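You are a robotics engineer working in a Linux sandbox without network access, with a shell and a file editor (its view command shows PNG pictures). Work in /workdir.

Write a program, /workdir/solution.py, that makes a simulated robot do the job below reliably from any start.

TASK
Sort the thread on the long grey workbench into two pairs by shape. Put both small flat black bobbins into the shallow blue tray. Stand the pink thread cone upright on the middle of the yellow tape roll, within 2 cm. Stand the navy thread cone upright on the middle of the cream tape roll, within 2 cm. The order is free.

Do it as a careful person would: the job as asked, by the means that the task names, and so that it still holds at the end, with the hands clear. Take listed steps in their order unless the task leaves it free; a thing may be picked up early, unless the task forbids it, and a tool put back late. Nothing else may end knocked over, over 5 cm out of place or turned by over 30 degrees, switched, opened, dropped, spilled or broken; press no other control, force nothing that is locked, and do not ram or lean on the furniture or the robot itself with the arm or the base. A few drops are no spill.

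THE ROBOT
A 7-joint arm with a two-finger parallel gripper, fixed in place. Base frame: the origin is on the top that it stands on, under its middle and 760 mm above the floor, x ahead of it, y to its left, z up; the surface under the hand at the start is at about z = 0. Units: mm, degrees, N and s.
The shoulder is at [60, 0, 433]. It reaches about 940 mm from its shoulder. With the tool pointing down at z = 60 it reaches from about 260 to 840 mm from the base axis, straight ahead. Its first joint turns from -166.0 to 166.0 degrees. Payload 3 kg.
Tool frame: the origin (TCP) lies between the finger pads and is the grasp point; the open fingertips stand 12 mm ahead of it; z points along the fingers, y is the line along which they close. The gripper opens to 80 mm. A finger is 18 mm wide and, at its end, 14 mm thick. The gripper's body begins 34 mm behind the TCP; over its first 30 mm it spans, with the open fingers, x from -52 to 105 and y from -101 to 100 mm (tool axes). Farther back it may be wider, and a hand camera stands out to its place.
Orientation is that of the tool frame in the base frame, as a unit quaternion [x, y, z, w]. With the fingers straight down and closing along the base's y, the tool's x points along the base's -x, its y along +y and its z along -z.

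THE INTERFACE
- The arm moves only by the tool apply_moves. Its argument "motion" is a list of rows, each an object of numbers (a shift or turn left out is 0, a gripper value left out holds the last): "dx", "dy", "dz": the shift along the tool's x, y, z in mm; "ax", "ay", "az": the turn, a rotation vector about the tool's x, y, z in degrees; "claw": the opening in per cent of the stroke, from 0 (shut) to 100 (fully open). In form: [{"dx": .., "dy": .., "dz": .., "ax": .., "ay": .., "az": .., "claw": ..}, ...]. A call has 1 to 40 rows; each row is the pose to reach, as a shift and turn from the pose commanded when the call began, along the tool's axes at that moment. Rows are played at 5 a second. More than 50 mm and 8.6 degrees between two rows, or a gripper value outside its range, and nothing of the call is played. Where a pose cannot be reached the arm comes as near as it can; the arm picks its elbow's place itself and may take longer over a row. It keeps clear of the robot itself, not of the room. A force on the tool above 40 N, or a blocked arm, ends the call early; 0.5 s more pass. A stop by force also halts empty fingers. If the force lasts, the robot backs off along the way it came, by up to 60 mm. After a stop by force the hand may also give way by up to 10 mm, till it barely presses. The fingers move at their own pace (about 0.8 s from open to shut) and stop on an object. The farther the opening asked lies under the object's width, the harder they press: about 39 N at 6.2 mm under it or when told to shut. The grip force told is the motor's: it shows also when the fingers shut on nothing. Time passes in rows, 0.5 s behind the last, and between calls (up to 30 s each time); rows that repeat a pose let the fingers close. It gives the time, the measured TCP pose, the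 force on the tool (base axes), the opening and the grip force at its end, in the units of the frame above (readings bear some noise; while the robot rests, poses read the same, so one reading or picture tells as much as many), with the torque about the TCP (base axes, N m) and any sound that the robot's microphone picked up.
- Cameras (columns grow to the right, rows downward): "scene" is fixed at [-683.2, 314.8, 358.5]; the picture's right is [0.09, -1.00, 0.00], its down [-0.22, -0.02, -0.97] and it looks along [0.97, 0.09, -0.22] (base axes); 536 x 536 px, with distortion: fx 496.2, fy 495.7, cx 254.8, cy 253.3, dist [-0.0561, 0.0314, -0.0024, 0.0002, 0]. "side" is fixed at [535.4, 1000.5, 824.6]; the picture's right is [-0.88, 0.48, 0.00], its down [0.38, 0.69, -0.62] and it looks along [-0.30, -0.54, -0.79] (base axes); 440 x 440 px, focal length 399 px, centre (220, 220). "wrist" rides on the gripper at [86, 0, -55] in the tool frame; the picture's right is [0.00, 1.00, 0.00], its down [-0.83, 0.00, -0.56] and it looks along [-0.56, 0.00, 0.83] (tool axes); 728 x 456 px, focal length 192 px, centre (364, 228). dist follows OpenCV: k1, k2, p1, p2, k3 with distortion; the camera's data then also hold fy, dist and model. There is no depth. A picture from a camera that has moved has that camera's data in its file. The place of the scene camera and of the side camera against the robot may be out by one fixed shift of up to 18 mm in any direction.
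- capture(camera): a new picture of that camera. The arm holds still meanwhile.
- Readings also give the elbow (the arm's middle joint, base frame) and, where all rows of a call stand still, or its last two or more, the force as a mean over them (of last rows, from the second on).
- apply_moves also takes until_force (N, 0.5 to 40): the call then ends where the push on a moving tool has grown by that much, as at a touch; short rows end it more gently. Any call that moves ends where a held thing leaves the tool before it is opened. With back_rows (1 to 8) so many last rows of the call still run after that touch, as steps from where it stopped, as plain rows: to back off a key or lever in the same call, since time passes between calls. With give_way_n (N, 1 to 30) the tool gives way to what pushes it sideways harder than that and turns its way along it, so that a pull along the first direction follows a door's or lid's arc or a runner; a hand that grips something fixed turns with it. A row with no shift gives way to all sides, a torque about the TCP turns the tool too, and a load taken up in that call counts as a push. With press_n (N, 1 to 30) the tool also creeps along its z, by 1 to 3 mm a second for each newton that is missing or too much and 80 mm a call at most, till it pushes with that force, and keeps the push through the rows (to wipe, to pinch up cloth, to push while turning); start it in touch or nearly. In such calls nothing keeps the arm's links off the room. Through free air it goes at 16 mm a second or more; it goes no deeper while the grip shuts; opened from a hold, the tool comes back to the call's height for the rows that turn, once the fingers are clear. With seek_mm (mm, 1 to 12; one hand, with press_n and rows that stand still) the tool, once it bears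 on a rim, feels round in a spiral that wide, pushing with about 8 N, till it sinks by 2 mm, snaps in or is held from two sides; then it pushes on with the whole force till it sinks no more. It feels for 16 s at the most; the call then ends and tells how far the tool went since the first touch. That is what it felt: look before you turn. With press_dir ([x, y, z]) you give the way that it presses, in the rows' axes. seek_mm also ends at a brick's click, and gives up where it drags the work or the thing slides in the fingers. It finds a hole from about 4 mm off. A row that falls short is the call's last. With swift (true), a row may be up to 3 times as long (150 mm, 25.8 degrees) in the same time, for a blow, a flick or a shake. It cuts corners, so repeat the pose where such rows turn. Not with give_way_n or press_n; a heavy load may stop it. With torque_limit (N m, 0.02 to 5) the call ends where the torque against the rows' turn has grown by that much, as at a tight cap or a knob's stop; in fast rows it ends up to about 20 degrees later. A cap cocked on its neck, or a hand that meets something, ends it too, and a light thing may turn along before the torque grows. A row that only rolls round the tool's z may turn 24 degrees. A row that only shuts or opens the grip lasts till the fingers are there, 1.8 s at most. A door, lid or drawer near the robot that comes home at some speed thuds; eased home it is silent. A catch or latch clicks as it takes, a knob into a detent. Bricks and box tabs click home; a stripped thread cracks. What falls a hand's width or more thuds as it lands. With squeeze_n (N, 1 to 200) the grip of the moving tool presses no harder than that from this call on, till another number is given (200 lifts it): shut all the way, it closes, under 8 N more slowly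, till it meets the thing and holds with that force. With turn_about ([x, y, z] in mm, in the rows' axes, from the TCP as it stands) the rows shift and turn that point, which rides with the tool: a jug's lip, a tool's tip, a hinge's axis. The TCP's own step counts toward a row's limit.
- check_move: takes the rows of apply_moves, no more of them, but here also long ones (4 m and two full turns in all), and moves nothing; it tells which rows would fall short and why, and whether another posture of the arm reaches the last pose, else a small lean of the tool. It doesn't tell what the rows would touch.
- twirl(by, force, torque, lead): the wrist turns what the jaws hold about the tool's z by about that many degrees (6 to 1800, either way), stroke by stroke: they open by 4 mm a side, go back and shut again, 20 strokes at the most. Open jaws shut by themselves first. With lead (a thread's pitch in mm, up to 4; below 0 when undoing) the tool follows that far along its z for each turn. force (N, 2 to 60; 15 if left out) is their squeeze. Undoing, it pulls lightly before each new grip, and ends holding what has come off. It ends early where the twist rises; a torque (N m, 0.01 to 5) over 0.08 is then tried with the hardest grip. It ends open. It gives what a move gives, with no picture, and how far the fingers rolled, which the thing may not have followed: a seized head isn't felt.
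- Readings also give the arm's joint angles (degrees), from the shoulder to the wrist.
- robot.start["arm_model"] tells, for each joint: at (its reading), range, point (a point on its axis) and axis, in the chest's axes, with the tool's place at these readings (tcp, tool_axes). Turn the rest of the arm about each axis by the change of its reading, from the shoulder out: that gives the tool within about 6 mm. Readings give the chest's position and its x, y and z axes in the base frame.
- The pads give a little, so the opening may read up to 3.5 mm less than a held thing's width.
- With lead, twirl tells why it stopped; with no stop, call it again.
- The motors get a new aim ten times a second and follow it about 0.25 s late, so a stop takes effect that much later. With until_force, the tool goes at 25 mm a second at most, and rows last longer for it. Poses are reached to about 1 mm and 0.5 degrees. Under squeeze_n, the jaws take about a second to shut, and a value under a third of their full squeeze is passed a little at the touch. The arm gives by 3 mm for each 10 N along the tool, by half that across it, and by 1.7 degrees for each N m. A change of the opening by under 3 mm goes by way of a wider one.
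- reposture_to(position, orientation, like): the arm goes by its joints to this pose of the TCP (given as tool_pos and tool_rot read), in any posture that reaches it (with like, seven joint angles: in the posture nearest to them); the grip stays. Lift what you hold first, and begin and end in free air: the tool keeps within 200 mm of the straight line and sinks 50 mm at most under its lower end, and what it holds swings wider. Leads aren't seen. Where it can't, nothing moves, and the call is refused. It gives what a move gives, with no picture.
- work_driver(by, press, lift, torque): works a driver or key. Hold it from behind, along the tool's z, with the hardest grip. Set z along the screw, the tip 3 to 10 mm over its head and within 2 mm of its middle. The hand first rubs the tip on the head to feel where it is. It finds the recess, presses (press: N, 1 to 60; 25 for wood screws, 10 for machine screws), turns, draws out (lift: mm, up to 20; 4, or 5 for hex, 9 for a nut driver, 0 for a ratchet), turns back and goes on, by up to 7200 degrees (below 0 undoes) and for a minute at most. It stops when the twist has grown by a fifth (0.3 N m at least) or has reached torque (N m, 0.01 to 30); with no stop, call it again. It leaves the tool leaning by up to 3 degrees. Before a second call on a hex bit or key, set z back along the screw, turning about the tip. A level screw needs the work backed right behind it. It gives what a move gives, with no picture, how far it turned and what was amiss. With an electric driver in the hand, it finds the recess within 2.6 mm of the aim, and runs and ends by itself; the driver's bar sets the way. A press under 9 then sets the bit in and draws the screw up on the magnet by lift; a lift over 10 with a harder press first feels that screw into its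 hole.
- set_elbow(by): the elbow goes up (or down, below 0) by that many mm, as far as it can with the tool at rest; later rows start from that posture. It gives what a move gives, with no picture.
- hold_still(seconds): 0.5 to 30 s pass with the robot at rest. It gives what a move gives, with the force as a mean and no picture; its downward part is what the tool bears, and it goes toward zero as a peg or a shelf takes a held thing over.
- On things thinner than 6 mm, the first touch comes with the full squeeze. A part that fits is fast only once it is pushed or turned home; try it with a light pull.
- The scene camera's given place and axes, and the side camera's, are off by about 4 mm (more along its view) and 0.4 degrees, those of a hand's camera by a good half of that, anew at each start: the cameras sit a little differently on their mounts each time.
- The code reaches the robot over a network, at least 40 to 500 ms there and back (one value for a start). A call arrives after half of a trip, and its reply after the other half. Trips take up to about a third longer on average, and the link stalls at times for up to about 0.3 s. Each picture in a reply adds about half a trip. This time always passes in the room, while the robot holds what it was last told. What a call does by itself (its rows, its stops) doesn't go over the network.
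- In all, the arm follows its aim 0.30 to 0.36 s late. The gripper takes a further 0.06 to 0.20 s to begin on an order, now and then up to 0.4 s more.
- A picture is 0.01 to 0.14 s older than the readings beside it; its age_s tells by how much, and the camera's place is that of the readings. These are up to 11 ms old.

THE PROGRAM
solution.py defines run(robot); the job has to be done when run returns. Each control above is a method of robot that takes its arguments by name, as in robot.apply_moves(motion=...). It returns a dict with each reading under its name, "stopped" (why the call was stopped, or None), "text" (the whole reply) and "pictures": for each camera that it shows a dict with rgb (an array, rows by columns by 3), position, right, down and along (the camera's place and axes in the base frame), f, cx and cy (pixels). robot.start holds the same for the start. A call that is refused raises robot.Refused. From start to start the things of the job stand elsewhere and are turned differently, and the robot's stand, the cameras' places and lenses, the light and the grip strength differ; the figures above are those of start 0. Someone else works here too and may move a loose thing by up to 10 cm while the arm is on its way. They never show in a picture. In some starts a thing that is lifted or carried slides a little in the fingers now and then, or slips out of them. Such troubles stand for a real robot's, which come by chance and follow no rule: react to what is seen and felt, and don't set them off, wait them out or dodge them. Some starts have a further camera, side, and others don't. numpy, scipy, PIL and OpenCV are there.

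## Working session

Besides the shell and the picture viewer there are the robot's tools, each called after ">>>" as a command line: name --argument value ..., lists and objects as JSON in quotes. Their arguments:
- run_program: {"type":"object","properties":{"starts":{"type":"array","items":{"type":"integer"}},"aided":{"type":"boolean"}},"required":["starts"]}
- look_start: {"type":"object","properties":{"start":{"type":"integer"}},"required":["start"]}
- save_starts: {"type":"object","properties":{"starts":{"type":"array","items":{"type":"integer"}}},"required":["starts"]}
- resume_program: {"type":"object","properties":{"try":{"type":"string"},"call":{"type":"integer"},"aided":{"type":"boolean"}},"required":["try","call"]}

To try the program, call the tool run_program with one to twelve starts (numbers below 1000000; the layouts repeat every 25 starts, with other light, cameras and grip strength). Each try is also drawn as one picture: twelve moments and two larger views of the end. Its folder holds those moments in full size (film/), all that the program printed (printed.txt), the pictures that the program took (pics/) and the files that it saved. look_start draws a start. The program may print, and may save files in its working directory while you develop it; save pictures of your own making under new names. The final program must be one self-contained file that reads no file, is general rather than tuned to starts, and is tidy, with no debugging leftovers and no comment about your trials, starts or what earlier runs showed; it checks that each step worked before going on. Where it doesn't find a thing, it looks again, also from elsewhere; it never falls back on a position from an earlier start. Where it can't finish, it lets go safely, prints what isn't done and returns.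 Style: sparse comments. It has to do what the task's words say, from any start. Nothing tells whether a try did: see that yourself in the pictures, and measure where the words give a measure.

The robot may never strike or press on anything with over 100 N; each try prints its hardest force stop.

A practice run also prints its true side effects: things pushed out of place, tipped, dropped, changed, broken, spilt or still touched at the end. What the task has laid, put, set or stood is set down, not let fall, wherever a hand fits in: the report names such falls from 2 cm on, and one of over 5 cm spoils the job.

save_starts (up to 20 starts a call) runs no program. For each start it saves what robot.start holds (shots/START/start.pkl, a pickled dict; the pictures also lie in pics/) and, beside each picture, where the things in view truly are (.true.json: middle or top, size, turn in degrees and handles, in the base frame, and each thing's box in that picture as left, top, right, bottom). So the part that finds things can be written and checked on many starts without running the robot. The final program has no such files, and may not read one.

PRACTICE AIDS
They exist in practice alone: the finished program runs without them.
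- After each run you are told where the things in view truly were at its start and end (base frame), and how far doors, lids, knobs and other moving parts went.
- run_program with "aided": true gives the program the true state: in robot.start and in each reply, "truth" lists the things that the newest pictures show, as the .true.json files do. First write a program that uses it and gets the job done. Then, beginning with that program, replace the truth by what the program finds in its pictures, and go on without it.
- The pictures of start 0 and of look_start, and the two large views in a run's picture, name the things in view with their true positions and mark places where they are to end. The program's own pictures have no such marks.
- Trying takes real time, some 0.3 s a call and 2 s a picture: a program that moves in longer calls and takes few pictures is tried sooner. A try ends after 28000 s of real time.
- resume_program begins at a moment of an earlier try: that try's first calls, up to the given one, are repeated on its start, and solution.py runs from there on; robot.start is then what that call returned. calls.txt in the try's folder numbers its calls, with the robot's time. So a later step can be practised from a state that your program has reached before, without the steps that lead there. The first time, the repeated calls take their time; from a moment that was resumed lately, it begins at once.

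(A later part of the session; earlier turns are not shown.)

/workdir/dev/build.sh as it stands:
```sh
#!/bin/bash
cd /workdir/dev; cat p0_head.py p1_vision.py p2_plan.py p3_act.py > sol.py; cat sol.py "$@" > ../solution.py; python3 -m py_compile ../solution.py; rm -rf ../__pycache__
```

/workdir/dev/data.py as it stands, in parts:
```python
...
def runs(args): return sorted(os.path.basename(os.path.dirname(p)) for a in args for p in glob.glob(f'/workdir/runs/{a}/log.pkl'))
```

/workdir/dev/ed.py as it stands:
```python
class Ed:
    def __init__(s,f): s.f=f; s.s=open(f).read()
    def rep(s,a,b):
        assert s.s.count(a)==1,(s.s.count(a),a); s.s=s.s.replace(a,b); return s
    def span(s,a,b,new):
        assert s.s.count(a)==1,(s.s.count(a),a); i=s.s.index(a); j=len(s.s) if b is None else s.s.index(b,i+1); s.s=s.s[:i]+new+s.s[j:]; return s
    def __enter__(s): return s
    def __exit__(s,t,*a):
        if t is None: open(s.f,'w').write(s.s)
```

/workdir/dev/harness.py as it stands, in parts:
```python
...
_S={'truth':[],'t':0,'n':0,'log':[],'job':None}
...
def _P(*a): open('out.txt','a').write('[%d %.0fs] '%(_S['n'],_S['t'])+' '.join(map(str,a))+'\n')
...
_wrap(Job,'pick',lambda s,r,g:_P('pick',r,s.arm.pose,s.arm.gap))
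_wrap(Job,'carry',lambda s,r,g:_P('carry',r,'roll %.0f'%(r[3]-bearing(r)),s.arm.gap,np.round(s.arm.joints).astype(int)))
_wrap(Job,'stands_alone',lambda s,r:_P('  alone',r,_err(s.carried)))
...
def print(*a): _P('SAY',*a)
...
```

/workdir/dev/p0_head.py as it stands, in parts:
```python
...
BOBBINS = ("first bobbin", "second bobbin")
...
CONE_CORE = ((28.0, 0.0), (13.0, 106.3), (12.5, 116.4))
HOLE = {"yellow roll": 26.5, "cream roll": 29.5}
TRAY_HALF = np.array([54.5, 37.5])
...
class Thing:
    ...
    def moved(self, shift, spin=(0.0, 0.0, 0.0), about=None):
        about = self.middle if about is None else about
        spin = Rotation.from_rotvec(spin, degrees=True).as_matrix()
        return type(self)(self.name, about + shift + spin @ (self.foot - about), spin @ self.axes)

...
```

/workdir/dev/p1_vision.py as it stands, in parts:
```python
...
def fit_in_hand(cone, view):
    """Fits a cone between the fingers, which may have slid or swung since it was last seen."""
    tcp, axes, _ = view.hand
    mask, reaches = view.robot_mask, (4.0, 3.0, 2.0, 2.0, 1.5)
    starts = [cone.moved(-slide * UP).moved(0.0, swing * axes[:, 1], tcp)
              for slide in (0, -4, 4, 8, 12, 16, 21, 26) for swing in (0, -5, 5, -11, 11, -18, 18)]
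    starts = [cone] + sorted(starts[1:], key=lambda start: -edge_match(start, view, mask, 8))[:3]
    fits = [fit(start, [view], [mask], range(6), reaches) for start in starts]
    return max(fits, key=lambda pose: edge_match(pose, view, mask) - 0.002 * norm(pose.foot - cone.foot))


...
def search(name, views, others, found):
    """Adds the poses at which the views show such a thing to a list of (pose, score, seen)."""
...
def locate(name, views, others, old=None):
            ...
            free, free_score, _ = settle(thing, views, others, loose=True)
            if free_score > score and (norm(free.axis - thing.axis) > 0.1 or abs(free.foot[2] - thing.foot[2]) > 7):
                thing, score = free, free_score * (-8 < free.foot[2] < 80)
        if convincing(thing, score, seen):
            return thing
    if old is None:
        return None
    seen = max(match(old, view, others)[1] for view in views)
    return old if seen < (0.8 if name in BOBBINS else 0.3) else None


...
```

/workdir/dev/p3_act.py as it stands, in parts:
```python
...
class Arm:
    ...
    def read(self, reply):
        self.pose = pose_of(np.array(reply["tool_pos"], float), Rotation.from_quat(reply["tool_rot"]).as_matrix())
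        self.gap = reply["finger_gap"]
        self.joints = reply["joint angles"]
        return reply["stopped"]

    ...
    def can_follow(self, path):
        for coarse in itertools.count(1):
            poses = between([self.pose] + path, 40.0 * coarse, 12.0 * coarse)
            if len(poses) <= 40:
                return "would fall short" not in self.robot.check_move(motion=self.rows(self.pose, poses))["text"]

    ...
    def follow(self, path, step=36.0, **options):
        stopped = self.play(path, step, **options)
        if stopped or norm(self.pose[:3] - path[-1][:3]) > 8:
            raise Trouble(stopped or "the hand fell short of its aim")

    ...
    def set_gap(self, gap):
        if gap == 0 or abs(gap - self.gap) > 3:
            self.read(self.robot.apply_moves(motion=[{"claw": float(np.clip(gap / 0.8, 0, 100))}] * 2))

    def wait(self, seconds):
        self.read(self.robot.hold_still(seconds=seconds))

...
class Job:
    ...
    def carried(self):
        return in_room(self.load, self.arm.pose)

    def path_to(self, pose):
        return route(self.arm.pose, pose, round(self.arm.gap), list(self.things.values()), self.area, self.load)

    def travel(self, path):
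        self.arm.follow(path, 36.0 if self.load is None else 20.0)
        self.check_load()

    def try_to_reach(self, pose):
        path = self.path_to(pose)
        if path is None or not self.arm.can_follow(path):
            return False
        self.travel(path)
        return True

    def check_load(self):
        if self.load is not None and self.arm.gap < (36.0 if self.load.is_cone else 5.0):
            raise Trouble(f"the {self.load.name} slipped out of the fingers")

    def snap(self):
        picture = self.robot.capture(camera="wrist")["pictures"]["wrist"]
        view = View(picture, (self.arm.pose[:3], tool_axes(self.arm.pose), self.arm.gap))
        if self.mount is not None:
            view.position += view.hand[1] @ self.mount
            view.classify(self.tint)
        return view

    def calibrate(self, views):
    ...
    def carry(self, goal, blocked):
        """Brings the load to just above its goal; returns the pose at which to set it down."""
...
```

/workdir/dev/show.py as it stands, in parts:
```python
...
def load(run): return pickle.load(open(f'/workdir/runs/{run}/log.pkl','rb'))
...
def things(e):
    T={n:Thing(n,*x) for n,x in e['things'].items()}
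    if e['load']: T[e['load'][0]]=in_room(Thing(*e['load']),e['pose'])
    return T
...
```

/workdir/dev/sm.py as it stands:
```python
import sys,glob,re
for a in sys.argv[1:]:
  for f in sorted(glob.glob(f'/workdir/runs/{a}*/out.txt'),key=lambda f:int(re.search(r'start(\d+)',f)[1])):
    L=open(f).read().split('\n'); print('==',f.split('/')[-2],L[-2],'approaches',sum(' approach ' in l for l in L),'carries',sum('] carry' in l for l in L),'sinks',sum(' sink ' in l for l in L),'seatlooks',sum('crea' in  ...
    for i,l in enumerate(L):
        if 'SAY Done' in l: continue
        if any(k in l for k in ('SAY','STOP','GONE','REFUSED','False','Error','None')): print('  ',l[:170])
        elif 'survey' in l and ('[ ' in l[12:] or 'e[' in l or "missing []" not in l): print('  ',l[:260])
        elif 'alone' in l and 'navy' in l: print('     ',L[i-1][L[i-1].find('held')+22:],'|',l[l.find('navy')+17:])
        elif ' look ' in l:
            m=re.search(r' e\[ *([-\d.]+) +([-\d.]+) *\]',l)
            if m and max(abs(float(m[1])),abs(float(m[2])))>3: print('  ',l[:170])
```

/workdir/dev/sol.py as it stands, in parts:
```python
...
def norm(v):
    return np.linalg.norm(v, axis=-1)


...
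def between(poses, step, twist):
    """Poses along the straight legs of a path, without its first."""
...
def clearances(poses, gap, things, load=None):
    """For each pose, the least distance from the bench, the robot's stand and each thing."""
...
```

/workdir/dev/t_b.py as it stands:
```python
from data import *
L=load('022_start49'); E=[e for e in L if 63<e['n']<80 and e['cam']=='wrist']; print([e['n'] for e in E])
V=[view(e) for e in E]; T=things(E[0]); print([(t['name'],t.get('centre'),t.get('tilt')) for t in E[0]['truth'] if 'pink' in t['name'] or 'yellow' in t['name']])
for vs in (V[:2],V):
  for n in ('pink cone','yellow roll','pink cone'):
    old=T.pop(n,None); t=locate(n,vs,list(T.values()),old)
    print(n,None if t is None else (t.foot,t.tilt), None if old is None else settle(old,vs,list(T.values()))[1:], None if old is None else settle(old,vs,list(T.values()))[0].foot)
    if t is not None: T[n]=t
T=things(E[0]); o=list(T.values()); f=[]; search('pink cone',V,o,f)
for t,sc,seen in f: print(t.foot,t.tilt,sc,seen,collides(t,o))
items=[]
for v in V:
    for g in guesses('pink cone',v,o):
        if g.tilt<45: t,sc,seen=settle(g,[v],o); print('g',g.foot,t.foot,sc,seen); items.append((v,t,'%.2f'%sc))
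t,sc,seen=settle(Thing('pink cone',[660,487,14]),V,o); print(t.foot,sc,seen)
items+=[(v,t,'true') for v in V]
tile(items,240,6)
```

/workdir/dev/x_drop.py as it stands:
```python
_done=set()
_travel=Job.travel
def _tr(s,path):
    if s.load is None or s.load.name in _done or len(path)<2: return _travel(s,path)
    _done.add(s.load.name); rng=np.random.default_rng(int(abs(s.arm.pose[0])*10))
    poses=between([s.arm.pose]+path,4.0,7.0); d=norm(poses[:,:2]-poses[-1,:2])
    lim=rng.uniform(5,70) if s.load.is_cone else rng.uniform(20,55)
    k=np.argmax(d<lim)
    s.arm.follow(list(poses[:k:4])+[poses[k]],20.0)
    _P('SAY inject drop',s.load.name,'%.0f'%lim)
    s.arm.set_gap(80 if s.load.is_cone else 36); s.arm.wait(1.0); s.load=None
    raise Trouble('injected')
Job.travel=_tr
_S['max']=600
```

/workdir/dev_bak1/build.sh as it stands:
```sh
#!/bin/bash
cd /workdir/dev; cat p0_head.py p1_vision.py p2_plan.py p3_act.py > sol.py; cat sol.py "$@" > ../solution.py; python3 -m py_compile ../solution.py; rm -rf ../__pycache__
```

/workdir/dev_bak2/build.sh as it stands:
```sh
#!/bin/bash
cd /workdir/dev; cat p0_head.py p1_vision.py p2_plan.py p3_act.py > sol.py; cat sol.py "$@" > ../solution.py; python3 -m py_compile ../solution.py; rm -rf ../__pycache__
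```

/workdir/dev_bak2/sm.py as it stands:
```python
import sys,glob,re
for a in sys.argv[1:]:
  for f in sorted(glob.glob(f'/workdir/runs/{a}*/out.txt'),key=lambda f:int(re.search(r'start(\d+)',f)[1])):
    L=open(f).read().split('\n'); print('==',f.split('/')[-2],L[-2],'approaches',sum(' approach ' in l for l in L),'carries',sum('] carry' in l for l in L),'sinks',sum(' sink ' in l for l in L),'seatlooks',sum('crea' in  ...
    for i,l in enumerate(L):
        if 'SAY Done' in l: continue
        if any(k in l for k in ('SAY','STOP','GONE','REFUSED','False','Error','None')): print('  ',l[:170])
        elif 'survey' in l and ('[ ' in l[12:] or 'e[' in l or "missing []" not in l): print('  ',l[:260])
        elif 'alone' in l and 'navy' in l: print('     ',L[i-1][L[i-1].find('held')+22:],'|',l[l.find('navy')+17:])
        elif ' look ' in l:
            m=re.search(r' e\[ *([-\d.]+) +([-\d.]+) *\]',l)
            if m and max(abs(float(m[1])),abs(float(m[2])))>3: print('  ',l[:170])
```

>>> resume_program --try "022_start49" --call 65 --aided true

```text
start 49: the program crashed; ended at 214 s after 50 calls; force stops 0; side effects: bobbin full is still touched; picture: runs/024_start49/film.png
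truly, at the start (base frame, mm): full bobbin middle [479.0, 313.0, 5.0], turned -126.0 degrees; bobbin tray top [513.0, 211.0, 2.0], turned -52.0 degrees; full bobbin middle [347.0, 165.0, 5.0], turned 119.0 degrees; pink thread cone middle [453.0, 443.0, 55.0], turned -69.0 degrees; yellow tape roll middle [680.0, 491.0, 7.0], turned -9.0 degrees; navy thread cone middle [303.0, 285.0, 55.0], turned 160.0 degrees; masking tape roll middle [397.0, 38.0, 23.0], turned 20.0 degrees; thread spool middle [438.0, 297.0, 22.0], turned -135.0 degrees; bobbin tray middle [513.0, 211.0, 8.0], turned -52.0 degrees
truly, at the end (base frame, mm): full bobbin middle [532.0, 186.0, 36.0], turned 158.0 degrees; bobbin tray top [513.0, 211.0, 2.0], turned -52.0 degrees; full bobbin middle [504.0, 219.0, 9.0], turned 64.0 degrees; pink thread cone middle [660.0, 487.0, 69.0], turned -68.0 degrees; yellow tape roll middle [680.0, 491.0, 7.0], turned -9.0 degrees; navy thread cone middle [303.0, 285.0, 55.0], turned 160.0 degrees; masking tape roll middle [397.0, 38.0, 23.0], turned 20.0 degrees; bobbin tray middle [513.0, 211.0, 8.0], turned -52.0 degrees; thread spool middle [438.0, 297.0, 22.0], turned -135.0 degrees
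Traceback (most recent call last):
  File "solution.py", line 1585, in run
    _run(r)
    ~~~~^^^
  File "solution.py", line 1510, in run
    job.run()
    ~~~~~~~^^
  File "solution.py", line 1499, in run
    if not self.ready_jobs() or not self.work():
                                    ~~~~~~~~~^^
  File "solution.py", line 1486, in work
    if not any(self.try_job(name) for name in order):
           ~~~^^^^^^^^^^^^^^^^^^^^^^^^^^^^^^^^^^^^^^
  File "solution.py", line 1486, in <genexpr>
    if not any(self.try_job(name) for name in order):
               ~~~~~~~~~~~~^^^^^^
  File "solution.py", line 1476, in try_job
    if not self.transfer(lambda: Goal.final(name, self.things)):
           ~~~~~~~~~~~~~^^^^^^^^^^^^^^^^^^^^^^^^^^^^^^^^^^^^^^^
  File "solution.py", line 1426, in transfer
    self.place(make_goal)
    ~~~~~~~~~~^^^^^^^^^^^
  File "solution.py", line 1393, in place
    end = self.carry(goal, blocked)
  File "solution.py", line 1558, in w
    r=f(s,*a,**k); after(s,r,*a); return r
                   ~~~~~^^^^^^^^
TypeError: <lambda>() takes 3 positional arguments but 4 were given
```

>>> resume_program --try "022_start47" --call 36 --aided true

```text
start 47: the program crashed; ended at 170 s after 51 calls; force stops 0; side effects: bobbin full is still touched; picture: runs/025_start47/film.png
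truly, at the start (base frame, mm): full bobbin middle [672.0, 63.0, 5.0], turned -21.0 degrees; bobbin tray top [567.0, -220.0, 2.0], turned -17.0 degrees; full bobbin middle [255.0, -57.0, 5.0], turned -7.0 degrees; pink thread cone middle [681.0, 142.0, 55.0], turned -102.0 degrees; yellow tape roll middle [929.0, -84.0, 7.0], turned 89.0 degrees; navy thread cone middle [316.0, -198.0, 55.0], turned 141.0 degrees; masking tape roll middle [173.0, -215.0, 23.0], turned -64.0 degrees; bobbin tray middle [567.0, -220.0, 8.0], turned -17.0 degrees; thread spool middle [590.0, -50.0, 22.0], turned 180.0 degrees
truly, at the end (base frame, mm): full bobbin middle [672.0, 63.0, 5.0], turned -21.0 degrees; bobbin tray top [567.0, -220.0, 2.0], turned -17.0 degrees; full bobbin middle [572.0, -210.0, 41.0], turned 76.0 degrees; pink thread cone middle [681.0, 142.0, 55.0], turned -102.0 degrees; yellow tape roll middle [929.0, -84.0, 7.0], turned 89.0 degrees; navy thread cone middle [316.0, -198.0, 55.0], turned 141.0 degrees; masking tape roll middle [173.0, -215.0, 23.0], turned -64.0 degrees; bobbin tray middle [567.0, -220.0, 8.0], turned -17.0 degrees; thread spool middle [590.0, -50.0, 22.0], turned 180.0 degrees
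Traceback (most recent call last):
  File "solution.py", line 1585, in run
    _run(r)
    ~~~~^^^
  File "solution.py", line 1510, in run
    job.run()
    ~~~~~~~^^
  File "solution.py", line 1499, in run
    if not self.ready_jobs() or not self.work():
                                    ~~~~~~~~~^^
  File "solution.py", line 1486, in work
    if not any(self.try_job(name) for name in order):
           ~~~^^^^^^^^^^^^^^^^^^^^^^^^^^^^^^^^^^^^^^
  File "solution.py", line 1486, in <genexpr>
    if not any(self.try_job(name) for name in order):
               ~~~~~~~~~~~~^^^^^^
  File "solution.py", line 1476, in try_job
    if not self.transfer(lambda: Goal.final(name, self.things)):
           ~~~~~~~~~~~~~^^^^^^^^^^^^^^^^^^^^^^^^^^^^^^^^^^^^^^^
  File "solution.py", line 1426, in transfer
    self.place(make_goal)
    ~~~~~~~~~~^^^^^^^^^^^
  File "solution.py", line 1393, in place
    end = self.carry(goal, blocked)
  File "solution.py", line 1558, in w
    r=f(s,*a,**k); after(s,r,*a); return r
                   ~~~~~^^^^^^^^
TypeError: <lambda>() takes 3 positional arguments but 4 were given
```

```bash
cd /workdir/dev && sed -i "s/_wrap(Job,'carry',lambda s,r,g:/_wrap(Job,'carry',lambda s,r,g,b:/" harness.py && ./build.sh harness.py; python3 - <<'E'
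import glob,re
for f in sorted(glob.glob('/workdir/runs/01[89]*/out.txt')+glob.glob('/workdir/runs/02*/out.txt')):
    L=open(f).read().split('\n'); J=[(l,list(map(float,re.findall(r'-?[\d.]+',l[l.rfind('['):])))) for l in L if '] approach' in l or '] carry' in l or 'reposture' in l and 'REF' not in l]
    if any(abs(j[2])>90 for l,j in J):
        print(f)
        for l,j in J: print('   ',l[:22],j)
E
cut -c1-200 /workdir/runs/023_start58/out.txt | head -12
```

```text
/workdir/runs/020_start43/out.txt
    [17 28s] approach seco [4.0, 2.0, 29.0, 171.0, 1.0, 35.0, 3.0]
    [46 74s] approach seco [13.0, -42.0, 14.0, 171.0, 9.0, 71.0, -5.0]
    [56 98s] carry [622.6  [-135.0, -72.0, 128.0, 103.0, 52.0, 52.0, -75.0]
    [68 114s] approach pin [-111.0, -44.0, 109.0, 158.0, 85.0, 41.0, -56.0]
    [72 117s] approach pin [-119.0, -48.0, 112.0, 145.0, 69.0, 50.0, -50.0]
    [78 126s] carry [454.8 [-112.0, -49.0, 120.0, 143.0, 73.0, 46.0, -46.0]
    [81 128s] carry [381.  [-104.0, -43.0, 120.0, 154.0, 80.0, 41.0, -50.0]
    [95 146s] approach nav [-51.0, 63.0, 22.0, 67.0, -26.0, 47.0, 12.0]
    [119 177s] approach na [-52.0, 63.0, 23.0, 67.0, -27.0, 47.0, 13.0]
    [125 188s] carry [ 746 [-39.0, 53.0, 25.0, 88.0, -33.0, 38.0, 24.0]
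    [139 204s] approach fi [-57.0, 56.0, 22.0, 74.0, -22.0, 55.0, 14.0]
    [148 221s] carry [ 602 [-44.0, 52.0, 28.0, 115.0, -54.0, 27.0, -19.0]
    [161 238s] reposture [ [-22.6, -8.6, -3.8, 136.8, 2.5, 71.5, 7.9]
/workdir/runs/020_start44/out.txt
    [17 32s] approach firs [47.0, -44.0, -24.0, 171.0, -19.0, 62.0, 11.0]
    [27 57s] carry [391.5  [-87.0, -68.0, 139.0, 88.0, 68.0, 51.0, 51.0]
    [39 69s] carry [484.6  [-102.0, -81.0, 138.0, 60.0, 63.0, 61.0, 58.0]
    [51 86s] approach pink [-109.0, -46.0, 136.0, 114.0, 48.0, 41.0, -78.0]
    [58 97s] carry [528.5  [-106.0, -45.0, 133.0, 129.0, 65.0, 35.0, -46.0]
    [61 100s] carry [431.3 [-96.0, -37.0, 134.0, 144.0, 71.0, 27.0, -47.0]
    [76 117s] approach sec [-111.0, -50.0, 130.0, 113.0, 56.0, 45.0, -37.0]
    [85 136s] carry [459.8 [-95.0, -82.0, 135.0, 62.0, 57.0, 57.0, 66.0]
    [97 151s] approach nav [-99.0, -44.0, 142.0, 119.0, 87.0, 17.0, -63.0]
    [105 162s] carry [615. [-98.0, -66.0, 132.0, 88.0, 74.0, 33.0, -35.0]
    [117 174s] carry [671. [-110.0, -82.0, 129.0, 54.0, 65.0, 44.0, -16.0]
    [133 195s] reposture [ [31.5, -8.8, -4.4, 137.1, 2.7, 71.2, 7.4]
[4 426s] check would fall short: row 2, 3, 4, 5, 6, 7 (row 2: joint 5, 6 at its end (1 is at the shoulder); short by 29.0 mm and 5.0 degrees; another posture of the arm reaches the last pose)
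[5 428s] reposture [15.8, 4.2, 46.4, 138.0, 149.1, -32.8, -152.5]
[6 434s] reposture [38.6, -8.6, -6.4, 136.9, 2.2, 71.4, 7.8]
[10 437s] mount [-2.1 -3.2  0.1] tint [-1. -9.]
[16 451s] survey ye 3.0 | cr 1.9 | pi 2.4 | na 1.7 | tr 2.0 | sp 0.7 | fi 0.7 | se 1.3 missing [] open 4
[19 462s] approach first bobbin tray [280.3 206.7  13.   67.5   0.    0. ] roll 24 clear 22.5 [ 42   7   1 171   0   2 -24]
[20 462s]   look z149  firs[280 206   5] e[0.  0.1] 
[22 465s]   look z96  firs[280 206   5] e[ 0. -0.] 
[24 469s]   look z43  firs[280 206   5] e[ 0.3 -0.1] 
[26 473s] pick True [280.5 205.4  13.1  67.6  -0.6   0. ] 20.1
[28 476s] STOP stopped in row 9: the held thing left the tool; the commanded pose is now the measured one [322.0, 112.1, 44.9] [0.0, -0.8, -0.2] 0.0
[28 476s] SAY Looking again: stopped in row 9: the held thing left the tool; the commanded pose is now the measured one
```

>>> resume_program --try "022_start58" --call 218 --aided true

```text
start 58: the program ran to its end; ended at 676 s after 149 calls; force stops 0; side effects: tape yellow was pushed out of place; picture: runs/026_start58/film.png
truly, at the start (base frame, mm): full bobbin middle [580.0, 20.0, 5.0], turned 116.0 degrees; bobbin tray top [399.0, -54.0, 2.0], turned -139.0 degrees; full bobbin middle [280.0, 206.0, 5.0], turned -82.0 degrees; pink thread cone middle [785.0, 138.0, 55.0], turned 40.0 degrees; yellow tape roll middle [826.0, -85.0, 7.0], turned -6.0 degrees; navy thread cone middle [249.0, 296.0, 55.0], turned 91.0 degrees; masking tape roll middle [494.0, 82.0, 23.0], turned -63.0 degrees; bobbin tray middle [399.0, -54.0, 8.0], turned -139.0 degrees; thread spool middle [500.0, 274.0, 22.0], turned 180.0 degrees
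truly, at the end (base frame, mm): full bobbin middle [408.0, -65.0, 9.0], turned 104.0 degrees; bobbin tray top [399.0, -54.0, 2.0], turned -139.0 degrees; full bobbin middle [391.0, -44.0, 9.0], turned 139.0 degrees; pink thread cone middle [863.0, -135.0, 68.0], turned -22.0 degrees; yellow tape roll middle [862.0, -135.0, 7.0], turned -1.0 degrees; navy thread cone middle [494.0, 81.0, 99.0], turned 41.0 degrees; masking tape roll middle [494.0, 82.0, 23.0], turned -63.0 degrees
```

>>> resume_program --try "022_start49" --call 65 --aided true

```text
start 49: the program ran to its end; ended at 391 s after 158 calls; force stops 0; side effects: none; picture: runs/027_start49/film.png
truly, at the start (base frame, mm): full bobbin middle [479.0, 313.0, 5.0], turned -126.0 degrees; bobbin tray top [513.0, 211.0, 2.0], turned -52.0 degrees; full bobbin middle [347.0, 165.0, 5.0], turned 119.0 degrees; pink thread cone middle [453.0, 443.0, 55.0], turned -69.0 degrees; yellow tape roll middle [680.0, 491.0, 7.0], turned -9.0 degrees; navy thread cone middle [303.0, 285.0, 55.0], turned 160.0 degrees; masking tape roll middle [397.0, 38.0, 23.0], turned 20.0 degrees; thread spool middle [438.0, 297.0, 22.0], turned -135.0 degrees; bobbin tray middle [513.0, 211.0, 8.0], turned -52.0 degrees
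truly, at the end (base frame, mm): full bobbin middle [532.0, 189.0, 9.0], turned 158.0 degrees; bobbin tray top [513.0, 211.0, 2.0], turned -52.0 degrees; full bobbin middle [504.0, 220.0, 9.0], turned 64.0 degrees; pink thread cone middle [660.0, 487.0, 69.0], turned -68.0 degrees; yellow tape roll middle [680.0, 491.0, 7.0], turned -9.0 degrees; navy thread cone middle [396.0, 37.0, 99.0], turned 115.0 degrees; masking tape roll middle [397.0, 38.0, 23.0], turned 20.0 degrees; thread spool middle [438.0, 297.0, 22.0], turned -135.0 degrees; bobbin tray middle [513.0, 211.0, 8.0], turned -52.0 degrees
```

>>> resume_program --try "022_start47" --call 36 --aided true

```text
start 47: the program ran to its end; ended at 318 s after 144 calls; force stops 0; side effects: none; picture: runs/028_start47/film.png
truly, at the start (base frame, mm): full bobbin middle [672.0, 63.0, 5.0], turned -21.0 degrees; bobbin tray top [567.0, -220.0, 2.0], turned -17.0 degrees; full bobbin middle [255.0, -57.0, 5.0], turned -7.0 degrees; pink thread cone middle [681.0, 142.0, 55.0], turned -102.0 degrees; yellow tape roll middle [929.0, -84.0, 7.0], turned 89.0 degrees; navy thread cone middle [316.0, -198.0, 55.0], turned 141.0 degrees; masking tape roll middle [173.0, -215.0, 23.0], turned -64.0 degrees; bobbin tray middle [567.0, -220.0, 8.0], turned -17.0 degrees; thread spool middle [590.0, -50.0, 22.0], turned 180.0 degrees
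truly, at the end (base frame, mm): full bobbin middle [593.0, -232.0, 9.0], turned -50.0 degrees; bobbin tray top [567.0, -223.0, 2.0], turned -17.0 degrees; full bobbin middle [568.0, -213.0, 14.0], turned 75.0 degrees; pink thread cone middle [931.0, -84.0, 68.0], turned -162.0 degrees; yellow tape roll middle [929.0, -85.0, 7.0], turned 89.0 degrees; navy thread cone middle [173.0, -215.0, 99.0], turned 118.0 degrees; masking tape roll middle [173.0, -215.0, 23.0], turned -64.0 degrees; bobbin tray middle [567.0, -223.0, 8.0], turned -17.0 degrees; thread spool middle [590.0, -50.0, 22.0], turned 180.0 degrees
```

```bash
cd /workdir/dev && python3 sm.py 026 027 028 | cut -c1-200
```

```text
== 026_start58 [149 676s] real 365 cpu 43 approaches 5 carries 5 sinks 4 seatlooks 2
   [34 497s] STOP stopped in row 11: the held thing left the tool; the commanded pose is now the measured on [321.7, 110.4, 44.8] [0.5, -0.6, 0.0] 0.0
   [34 497s] SAY Looking again: stopped in row 11: the held thing left the tool; the commanded pose is now the measured one
       tilt0.3 e[1.  0.7] gap 46.6 miss [-0.1 -0.4 -2. ] true [ 0. -1.] |  tilt1.2 e[1.5 1. ]
== 027_start49 [158 391s] real 399 cpu 34 approaches 2 carries 2 sinks 2 seatlooks 4
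   [37 194s] survey cr 1.5 | pink[668 492  55] e[8.4 5.3] | na 0.2 | tr 2.0 | sp 0.8 | fi 1.2 | se 0.9 missing ['yellow roll'] open 3
       tilt0.2 e[-0.5  0.7] gap 46.8 miss [0.6 0.  0.6] true [ 0. -1.] |  tilt0.8 e[1.  0.8]
   [120 327s] survey cr 0.9 | pink[665 493  55] e[4.7 6.2] | na 1.2 | tr 1.6 | sp 0.4 | fi 1.4 | se 1.1 missing ['yellow roll'] open 1
   [158 391s] survey cr 0.9 | pi 1.6 | na 1.0 | tr 2.0 | sp 0.4 | fi 1.3 | se 1.2 missing ['yellow roll'] open 1
   [158 391s] SAY Not done: the pink cone is not seen upright on the yellow roll.
== 028_start47 [144 317s] real 391 cpu 40 approaches 5 carries 4 sinks 4 seatlooks 3
   [29 129s] survey cr 0.8 | pi 0.7 | na 0.8 | tr 1.2 | sp 0.3 | firs[409 -78   5] e[-4.3 -4.4] T90 | se 0.2 | ye 1.4 missing [] open 4
   [38 150s]   look z43  firs[417 -73   5] e[4.2 0.8] T90 
   [46 162s]   look z43  firs[418 -74   5] e[ 4.6 -0.2] T90 
   [60 184s]   look z200  firs[ 567 -214   15] tilt90.0 e[-1.2 -3.2] T90 
      01] tilt0.2 e[-0.1 -0.9] gap 47.9 miss [ 0.1 -0.3  1.5] true [0. 0.] | 98] tilt0.1 e[ 0.2 -1.2]
   [144 317s] survey cr 0.8 | ye 0.1 | pi 1.9 | na 1.0 | tr 1.3 | sp 1.0 | firs[ 568 -213   15] tilt90.0 e[-0.3 -0.3] T90 | se 0.6 missing [] open 0
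```

```bash
cd /workdir/dev && export OMP_NUM_THREADS=1 && cat > t_when.py <<'E'
from data import *
for run in runs(sys.argv[2:]):
    last=None
    for e in load(run):
        for t in e['truth']:
            if sys.argv[1] in t['name']:
                c=np.array(t.get('centre',t.get('top')))
                if last is not None and norm(c-last[0])>8: print(run,'between',last[1],e['n'],last[0],c,t['yaw'],last[2],e['pose'],e['stack'][-3:])
                last=c,e['n'],e['pose']
E
python3 t_when.py yellow '02*'; grep -n 'pink\|yell' /workdir/runs/026_start58/out.txt | cut -c1-200
```

```text
022_start48 between 46 51 [745. 360.   7.] [782. 382.   7.] 131.0 [650.8 305.2  82.5  30.1  -0.2   7.1] [743.9 359.8 114.7  29.9  -0.    7.7] ['place', 'look', 'snap']
022_start57 between 91 102 [344. 351.   7.] [346. 382.   7.] 128.0 [338.8 103.7  81.5  22.4   0.1  -7.7] [451.1  89.4 358.5   3.    0.1 -20.1] ['survey', 'views_from', 'snap']
026_start58 between 101 105 [826. -85.   7.] [ 862. -134.    7.] -1.0 [693.9 129.6  81.2  15.1  -0.2   7.5] [826.4 -84.6 114.4  -0.1  -0.1   7.6] ['place', 'look', 'snap']
38:[96 600s] approach pink cone yellow roll [695.5 130.3  80.9  15.    0.    7.5] roll 3 clear 98.0 [ -8  41  20 109 -26  27  13]
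39:[97 600s]   look z150  pink[694 129  55] e[ 0.2 -0.5] 
40:[99 602s]   look z139  pink[694 130  55] e[ 0.4 -0.5] 
41:[101 606s]   look z81  pink[694 129  55] e[ 0.1 -0.7] 
44:[105 612s]   look z114  yell[ 862 -133    7] e[0.1 0.8] held pink[824 -82  56] tilt3.6 e[ 0.1 -0.1] T4 gap 39.6 miss [-38.8  54.5 -12.8] true [-38.  52.]
46:[108 615s]   look z147  yell[ 862 -134    7] e[ 0.3 -0.4] held pink[ 862 -131   88] tilt0.4 e[-0.2 -0.3] gap 39.6 miss [-0.8  3.3 19.1] true [0. 3.]
48:[111 620s]   look z127  yell[ 863 -135    7] e[0.9 0.4] held pink[ 863 -135   68] tilt0.3 e[-0.  -0.5] gap 39.6 miss [ 0.2 -0.7 -0.7] true [1. 0.]
49:[114 624s]   alone True pink[ 863 -135   68] tilt0.2 e[ 0.1 -0. ]
50:[118 629s]   look z200  pink[ 863 -135   68] tilt0.2 e[0.1 0. ] 
```

```bash
cd /workdir/dev && export OMP_NUM_THREADS=1 && python3 - <<'E'
import glob,re
S=[]
for f in sorted(glob.glob('/workdir/runs/01[5-9]*/out.txt')+glob.glob('/workdir/runs/02*/out.txt')):
    g=None
    for l in open(f):
        m=re.search(r'pick True \[.*\] ([\d.]+)',l)
        if m: g=float(m[1])
        m=re.search(r'carry \[.*?\] roll -?\d+ ([\d.]+)',l)
        if m and g and g>35: S.append((round(g-float(m[1]),1),f[14:-8])); g=float(m[1])
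print(len(S),sorted(S)[::-1][:30])
from ed import Ed
with Ed('p0_head.py') as e:
    e.rep('HOLE = {','TAPER = 0.19  # width that a cone loses for each mm of height\nHOLE = {')
with Ed('p1_vision.py') as e:
    e.rep("    return old if seen < (0.8 if name in BOBBINS else 0.3) else None","    return old if seen < (0.8 if name in BOBBINS or len(views) > 1 else 0.3) else None")
    e.rep("for slide in (0, -4, 4, 8,","for slide in (0, -8, -4, 4, 8,")
with Ed('p3_act.py') as e:
    e.span('    def travel(self, path):','    def check_load','''    def travel(self, path):
        """Follows a path; stops and returns False if a cone slides down in the fingers."""
        if self.load is None or not self.load.is_cone:
            self.arm.follow(path, 36.0 if self.load is None else 20.0)
            self.check_load()
            return True
        # Wherever a cone that has slid would push something, the grip is checked before each step.
        poses, gap = between([self.arm.pose] + path, 20.0, 6.5), self.arm.gap
        clear = clearances(poses, round(gap), list(self.things.values()), self.load.moved(-40.0 * self.load.axis))
        for leg in np.split(poses, 1 + np.flatnonzero(clear[1:, 2:].min(1) < 5.0)):
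            self.arm.follow(list(leg), 22.0)
            self.check_load()
            slide = (gap - self.arm.gap) / TAPER
            if slide > 8.0:
                self.load = self.load.moved(-slide * self.load.axis)
                return False
        return True

    def try_to_reach(self, pose):
        path = self.path_to(pose)
        return path is not None and self.arm.can_follow(path) and self.travel(path)

''')
    e.rep('''                self.travel(path)
                return end
''','''                return end if self.travel(path) else self.carry(goal, blocked)
''')
E
./build.sh harness.py; python3 t_b.py | head -8; grep -n 'self.travel' p3_act.py; grep 'pink' /workdir/runs/022_start48/out.txt | head -12 | cut -c1-170
```

```text
108 [(6.7, '022_start48'), (5.6, '026_start58'), (3.0, '022_start49'), (2.4, '018_start21'), (1.7, '019_start36'), (1.6, '021_start36'), (1.3, '022_start47'), (1.2, '018_start23'), (1.1, '020_start41'), (1.1, '019_start32'), (0.9, '019_start36'), (0.9, '018_start23'), (0.8, '022_start58'), (0.7, '022_start47'), (0.7, '020_start43'), (0.6, '022_start52'), (0.6, '021_start36'), (0.6, '019_start36'), (0.5, '020_start46'), (0.5, '019_start36'), (0.4, '022_start53'), (0.4, '019_start26'), (0.4, '018_start30'), (0.4, '015_start16'), (0.3, '019_start37'), (0.2, '019_start32'), (0.1, '020_start28'), (0.0, '028_start47'), (0.0, '026_start58'), (0.0, '026_start58')]
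[68, 71, 74, 77]
[('pink thread cone', [660.0, 487.0, 69.0], 0), ('yellow tape roll', [680.0, 491.0, 7.0], 0)]
pink cone None None None
yellow roll (array([679.9, 489.8,   0. ]), np.float64(0.0)) (0.0, np.float64(0.0)) [679.9 489.8   0. ]
pink cone None None None
pink cone (array([659.8, 485.5,  14. ]), np.float64(0.0)) None None
yellow roll (array([679.9, 489.4,   0. ]), np.float64(0.0)) (np.float64(0.8380072221892321), np.float64(0.27594125841949435)) [679.9 489.4   0. ]
pink cone (array([659.8, 485.5,  14. ]), np.float64(0.0)) (np.float64(0.931239873106159), np.float64(2.0)) [659.8 485.5  14. ]
159:        return path is not None and self.arm.can_follow(path) and self.travel(path)
305:                self.travel(path[:-1])
370:                return end if self.travel(path) else self.carry(goal, blocked)
415:                self.travel([at_height(shifted(self.arm.pose, -0.7 * miss), rest + 1.3)])
420:                self.travel([shifted(self.arm.pose, 18.0 * UP)])
461:            self.travel([shifted(self.arm.pose, 28.0 * UP)])
[16 37s] approach pink cone yellow roll [565.2 341.   80.9  37.5   0.    7.5] roll 3 clear 81.9 [ 42  35  -7 118  12  20 -12]
[17 37s]   look z149  pink[565 341  55] e[-0.   0.6] 
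[19 41s]   look z82  pink[565 340  55] e[-0.3  0.1] 
[23 49s] SAY inject drop pink cone 70
[41 78s] approach pink cone yellow roll [650.8 307.9  80.9  30.    0.    7.5] roll 2 clear 77.6 [ 39  42 -11 104  16  28 -14]
[42 78s]   look z151  pink[651 307  55] e[-0.3  0.9] 
[44 81s]   look z138  pink[651 307  55] e[-0.1  0.7] 
[46 85s]   look z82  pink[651 307  55] e[0.1 0.7] 
[51 92s]   look z115 HIDDEN yell[744 362   7] e[-37.7 -20.4] held pink[729 352  62] tilt9.3 e[0.2 0.3] T5 gap 39.3 miss [-22.8 -13.6  -6.3] true [-53. -30.]
[54 95s]   look z130 HIDDEN yell[744 362   7] e[-39.7 -21.4] held pink[665 316  71] tilt5.8 e[-1.   0.5] T5 gap 39.3 miss [-84.2 -48.7   3.1] true [-118.  -68.]
[57 99s]   look z130  yell[783 384   7] e[-1.  1.] held pink[691 417  71] tilt5.5 e[-0.6 -0.1] T5 gap 39.3 miss [-96.3  30.6   2.7] true [-92.  34.]
[60 102s]   look z150  yell[784 384   7] e[-0.4  0.6] held pink[782 384  89] tilt0.5 e[-0.4 -0.4] T1 gap 39.3 miss [-2.3 -0.4 20.9] true [-2.  1.]
```

```bash
cd /workdir/dev && python3 - <<'E'
from ed import Ed
with Ed('p3_act.py') as e:
    e.rep('''    def try_to_reach(self, pose):
        path = self.path_to(pose)
''','''    def try_to_reach(self, pose):
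        clear = clearances(pose[None], round(self.arm.gap), list(self.things.values()), self.load)
        path = self.path_to(pose) if clear.min() > 8.0 else None
''')
E
cat > x_slide.py <<'E'
_sl=[]
_follow=Arm.follow
def _fo(s,path,step=36.0,**o):
    j=_S['job']
    if j.load is None or j.load.name!='pink cone' or _sl or norm(path[-1][:2]-s.pose[:2])<15 or j.carried.tilt>10 or abs(s.pose[5])>46: return _follow(s,path,step,**o)
    rng=np.random.default_rng(int(abs(s.pose[0])*10))
    if rng.random()<.6: return _follow(s,path,step,**o)
    _sl.append(1); k=len(path)//2
    if k: _follow(s,path[:k],step)
    s.set_gap(s.gap+5); s.wait(0.5); s.set_gap(0); _P('SAY inject slide',s.gap,s.pose)
    _follow(s,path[k:],step)
Arm.follow=_fo
E
sed -i 's/if s.load is None or s.load.name in _done or len(path)<2/if s.load is None or s.load.name in _done or len(path)<2 or s.load.name=="pink cone"/' x_drop.py; ./build.sh harness.py x_drop.py x_slide.py
```

```text
(no output)
```

>>> run_program --starts '[59,60,61,62,64,65,66,68]' --aided true

```text
start 59: the program ran to its end; ended at 425 s after 243 calls; force stops 0; side effects: none; picture: runs/029_start59/film.png
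truly, at the start (base frame, mm): full bobbin middle [600.0, 324.0, 5.0], turned -89.0 degrees; bobbin tray top [734.0, 185.0, 2.0], turned -135.0 degrees; full bobbin middle [520.0, 272.0, 5.0], turned 77.0 degrees; pink thread cone middle [551.0, 484.0, 55.0], turned -121.0 degrees; yellow tape roll middle [759.0, 427.0, 7.0], turned 139.0 degrees; navy thread cone middle [431.0, 203.0, 55.0], turned -161.0 degrees; masking tape roll middle [566.0, 153.0, 23.0], turned -109.0 degrees; thread spool middle [628.0, 291.0, 22.0], turned -135.0 degrees; bobbin tray middle [734.0, 185.0, 8.0], turned -135.0 degrees
truly, at the end (base frame, mm): full bobbin middle [746.0, 177.0, 9.0], turned -69.0 degrees; bobbin tray top [734.0, 186.0, 2.0], turned -135.0 degrees; full bobbin middle [725.0, 196.0, 9.0], turned -111.0 degrees; pink thread cone middle [760.0, 427.0, 68.0], turned -128.0 degrees; yellow tape roll middle [759.0, 427.0, 7.0], turned 139.0 degrees; navy thread cone middle [565.0, 153.0, 99.0], turned 93.0 degrees; masking tape roll middle [566.0, 153.0, 23.0], turned -109.0 degrees; bobbin tray middle [734.0, 186.0, 8.0], turned -135.0 degrees; thread spool middle [628.0, 291.0, 22.0], turned -135.0 degrees

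start 60: the program ran to its end; ended at 618 s after 271 calls; force stops 0; side effects: none; picture: runs/029_start60/film.png
truly, at the start (base frame, mm): full bobbin middle [460.0, 588.0, 5.0], turned 69.0 degrees; bobbin tray top [461.0, 184.0, 2.0], turned 84.0 degrees; full bobbin middle [338.0, 426.0, 5.0], turned -146.0 degrees; pink thread cone middle [674.0, 594.0, 55.0], turned -21.0 degrees; yellow tape roll middle [735.0, 487.0, 7.0], turned 137.0 degrees; navy thread cone middle [274.0, 117.0, 55.0], turned -100.0 degrees; masking tape roll middle [366.0, 9.0, 23.0], turned -27.0 degrees
truly, at the end (base frame, mm): full bobbin middle [470.0, 221.0, 15.0], turned 103.0 degrees; bobbin tray top [461.0, 184.0, 2.0], turned 84.0 degrees; full bobbin middle [452.0, 219.0, 9.0], turned 168.0 degrees; pink thread cone middle [744.0, 475.0, 68.0], turned -29.0 degrees; yellow tape roll middle [744.0, 474.0, 7.0], turned 140.0 degrees; navy thread cone middle [366.0, 8.0, 99.0], turned -116.0 degrees; masking tape roll middle [366.0, 8.0, 23.0], turned -27.0 degrees; thread spool middle [492.0, 351.0, 22.0], turned -135.0 degrees; bobbin tray middle [461.0, 184.0, 8.0], turned 84.0 degrees

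start 61: the program ran to its end; ended at 299 s after 202 calls; force stops 0; side effects: none; picture: runs/029_start61/film.png
truly, at the start (base frame, mm): full bobbin middle [554.0, -145.0, 5.0], turned 79.0 degrees; bobbin tray top [500.0, -408.0, 2.0], turned 180.0 degrees; full bobbin middle [445.0, -222.0, 5.0], turned -148.0 degrees; pink thread cone middle [767.0, -181.0, 55.0], turned -12.0 degrees; yellow tape roll middle [812.0, -286.0, 7.0], turned 79.0 degrees; navy thread cone middle [421.0, -123.0, 55.0], turned -173.0 degrees; masking tape roll middle [143.0, -300.0, 23.0], turned -114.0 degrees; thread spool middle [500.0, -258.0, 22.0], turned 180.0 degrees; bobbin tray middle [500.0, -408.0, 8.0], turned 180.0 degrees
truly, at the end (base frame, mm): full bobbin middle [522.0, -431.0, 9.0], turned -28.0 degrees; bobbin tray top [500.0, -408.0, 2.0], turned 180.0 degrees; full bobbin middle [486.0, -413.0, 9.0], turned -129.0 degrees; pink thread cone middle [816.0, -297.0, 68.0], turned -11.0 degrees; yellow tape roll middle [815.0, -297.0, 7.0], turned 81.0 degrees; navy thread cone middle [143.0, -301.0, 99.0], turned 92.0 degrees; masking tape roll middle [143.0, -300.0, 23.0], turned -114.0 degrees; thread spool middle [500.0, -258.0, 22.0], turned 180.0 degrees; bobbin tray middle [500.0, -408.0, 8.0], turned 180.0 degrees

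start 62: the program ran to its end; ended at 438 s after 330 calls; force stops 0; side effects: none; picture: runs/029_start62/film.png
truly, at the start (base frame, mm): full bobbin middle [239.0, 294.0, 5.0], turned 138.0 degrees; bobbin tray top [476.0, 269.0, 2.0], turned 35.0 degrees; full bobbin middle [439.0, 9.0, 5.0], turned 19.0 degrees; pink thread cone middle [325.0, 266.0, 55.0], turned 40.0 degrees; yellow tape roll middle [262.0, 124.0, 7.0], turned -104.0 degrees; navy thread cone middle [906.0, 59.0, 55.0], turned 13.0 degrees; masking tape roll middle [747.0, 263.0, 23.0], turned 161.0 degrees; thread spool middle [501.0, 100.0, 22.0], turned 0.0 degrees; bobbin tray middle [476.0, 269.0, 8.0], turned 35.0 degrees
truly, at the end (base frame, mm): full bobbin middle [468.0, 279.0, 9.0], turned 175.0 degrees; bobbin tray top [476.0, 269.0, 2.0], turned 35.0 degrees; full bobbin middle [468.0, 253.0, 9.0], turned 120.0 degrees; pink thread cone middle [263.0, 125.0, 68.0], turned 16.0 degrees; yellow tape roll middle [262.0, 124.0, 7.0], turned -104.0 degrees; navy thread cone middle [906.0, 59.0, 55.0], turned 13.0 degrees; masking tape roll middle [747.0, 263.0, 23.0], turned 161.0 degrees; thread spool middle [501.0, 100.0, 22.0], turned 0.0 degrees; bobbin tray middle [476.0, 269.0, 8.0], turned 35.0 degrees

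start 64: the program ran to its end; ended at 482 s after 359 calls; force stops 0; side effects: none; picture: runs/029_start64/film.png
truly, at the start (base frame, mm): full bobbin middle [349.0, 175.0, 5.0], turned 74.0 degrees; bobbin tray top [404.0, 272.0, 2.0], turned -114.0 degrees; full bobbin middle [719.0, 119.0, 5.0], turned 118.0 degrees; pink thread cone middle [333.0, 91.0, 55.0], turned 100.0 degrees; yellow tape roll middle [170.0, 289.0, 7.0], turned -73.0 degrees; navy thread cone middle [745.0, 222.0, 55.0], turned -70.0 degrees; masking tape roll middle [680.0, 429.0, 23.0], turned 0.0 degrees; bobbin tray middle [404.0, 272.0, 8.0], turned -114.0 degrees; thread spool middle [500.0, 269.0, 22.0], turned 0.0 degrees
truly, at the end (base frame, mm): full bobbin middle [379.0, 249.0, 9.0], turned 15.0 degrees; bobbin tray top [404.0, 272.0, 2.0], turned -114.0 degrees; full bobbin middle [411.0, 257.0, 9.0], turned 55.0 degrees; pink thread cone middle [170.0, 290.0, 68.0], turned 152.0 degrees; yellow tape roll middle [170.0, 289.0, 7.0], turned -73.0 degrees; navy thread cone middle [679.0, 429.0, 99.0], turned -39.0 degrees; masking tape roll middle [680.0, 429.0, 23.0], turned 0.0 degrees; thread spool middle [500.0, 269.0, 22.0], turned 0.0 degrees; bobbin tray middle [404.0, 272.0, 8.0], turned -114.0 degrees

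start 65: the program ran to its end; ended at 607 s after 395 calls; force stops 0; side effects: none; picture: runs/029_start65/film.png
truly, at the start (base frame, mm): full bobbin middle [351.0, 133.0, 5.0], turned -29.0 degrees; bobbin tray top [550.0, 386.0, 2.0], turned 0.0 degrees; full bobbin middle [634.0, 62.0, 5.0], turned 154.0 degrees; pink thread cone middle [213.0, 220.0, 55.0], turned 58.0 degrees; yellow tape roll middle [370.0, 396.0, 7.0], turned 0.0 degrees; navy thread cone middle [893.0, 208.0, 55.0], turned 59.0 degrees; masking tape roll middle [768.0, 206.0, 23.0], turned -162.0 degrees; thread spool middle [550.0, 236.0, 22.0], turned 0.0 degrees; bobbin tray middle [550.0, 386.0, 8.0], turned 0.0 degrees
truly, at the end (base frame, mm): full bobbin middle [554.0, 374.0, 14.0], turned 0.0 degrees; bobbin tray top [550.0, 386.0, 2.0], turned 0.0 degrees; full bobbin middle [549.0, 401.0, 9.0], turned -133.0 degrees; pink thread cone middle [371.0, 397.0, 68.0], turned 23.0 degrees; yellow tape roll middle [370.0, 396.0, 7.0], turned 0.0 degrees; navy thread cone middle [768.0, 206.0, 99.0], turned 149.0 degrees; masking tape roll middle [768.0, 206.0, 23.0], turned -163.0 degrees; thread spool middle [550.0, 236.0, 22.0], turned 0.0 degrees; bobbin tray middle [550.0, 386.0, 8.0], turned 0.0 degrees

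start 66: the program ran to its end; ended at 1164 s after 600 calls; force stops 0; side effects: cone navy tipped; picture: runs/029_start66/film.png
truly, at the start (base frame, mm): full bobbin middle [243.0, -642.0, 5.0], turned -44.0 degrees; bobbin tray top [214.0, -508.0, 2.0], turned 167.0 degrees; full bobbin middle [133.0, -460.0, 5.0], turned 134.0 degrees; pink thread cone middle [494.0, -716.0, 55.0], turned 76.0 degrees; yellow tape roll middle [445.0, -499.0, 7.0], turned -122.0 degrees; navy thread cone middle [262.0, -344.0, 55.0], turned 149.0 degrees; masking tape roll middle [19.0, -210.0, 23.0], turned 97.0 degrees; thread spool middle [308.0, -450.0, 22.0], turned 135.0 degrees
truly, at the end (base frame, mm): full bobbin middle [223.0, -564.0, 5.0], turned -84.0 degrees; bobbin tray top [214.0, -508.0, 2.0], turned 167.0 degrees; full bobbin middle [216.0, -493.0, 9.0], turned -52.0 degrees; pink thread cone middle [421.0, -631.0, 55.0], turned 79.0 degrees; yellow tape roll middle [445.0, -499.0, 7.0], turned -122.0 degrees; navy thread cone middle [-76.0, -172.0, 55.0], turned -20.0 degrees; masking tape roll middle [19.0, -210.0, 23.0], turned 97.0 degrees; bobbin tray middle [214.0, -508.0, 8.0], turned 167.0 degrees; thread spool middle [308.0, -450.0, 22.0], turned 135.0 degrees

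start 68: the program ran to its end; ended at 376 s after 234 calls; force stops 0; side effects: none; picture: runs/029_start68/film.png
truly, at the start (base frame, mm): full bobbin middle [223.0, 117.0, 5.0], turned -95.0 degrees; bobbin tray top [612.0, -95.0, 2.0], turned -45.0 degrees; full bobbin middle [616.0, -494.0, 5.0], turned -145.0 degrees; pink thread cone middle [366.0, -129.0, 55.0], turned -34.0 degrees; yellow tape roll middle [379.0, -16.0, 7.0], turned 43.0 degrees; navy thread cone middle [684.0, -466.0, 55.0], turned 143.0 degrees; masking tape roll middle [747.0, -215.0, 23.0], turned -45.0 degrees; thread spool middle [506.0, -201.0, 22.0], turned -45.0 degrees; bobbin tray middle [612.0, -95.0, 8.0], turned -45.0 degrees
truly, at the end (base frame, mm): full bobbin middle [607.0, -93.0, 14.0], turned -42.0 degrees; bobbin tray top [616.0, -92.0, 2.0], turned -44.0 degrees; full bobbin middle [633.0, -120.0, 14.0], turned 58.0 degrees; pink thread cone middle [382.0, -7.0, 68.0], turned -20.0 degrees; yellow tape roll middle [381.0, -7.0, 7.0], turned 41.0 degrees; navy thread cone middle [746.0, -215.0, 99.0], turned -17.0 degrees; masking tape roll middle [747.0, -215.0, 23.0], turned -45.0 degrees; thread spool middle [506.0, -201.0, 22.0], turned -45.0 degrees; bobbin tray middle [616.0, -92.0, 8.0], turned -44.0 degrees
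```

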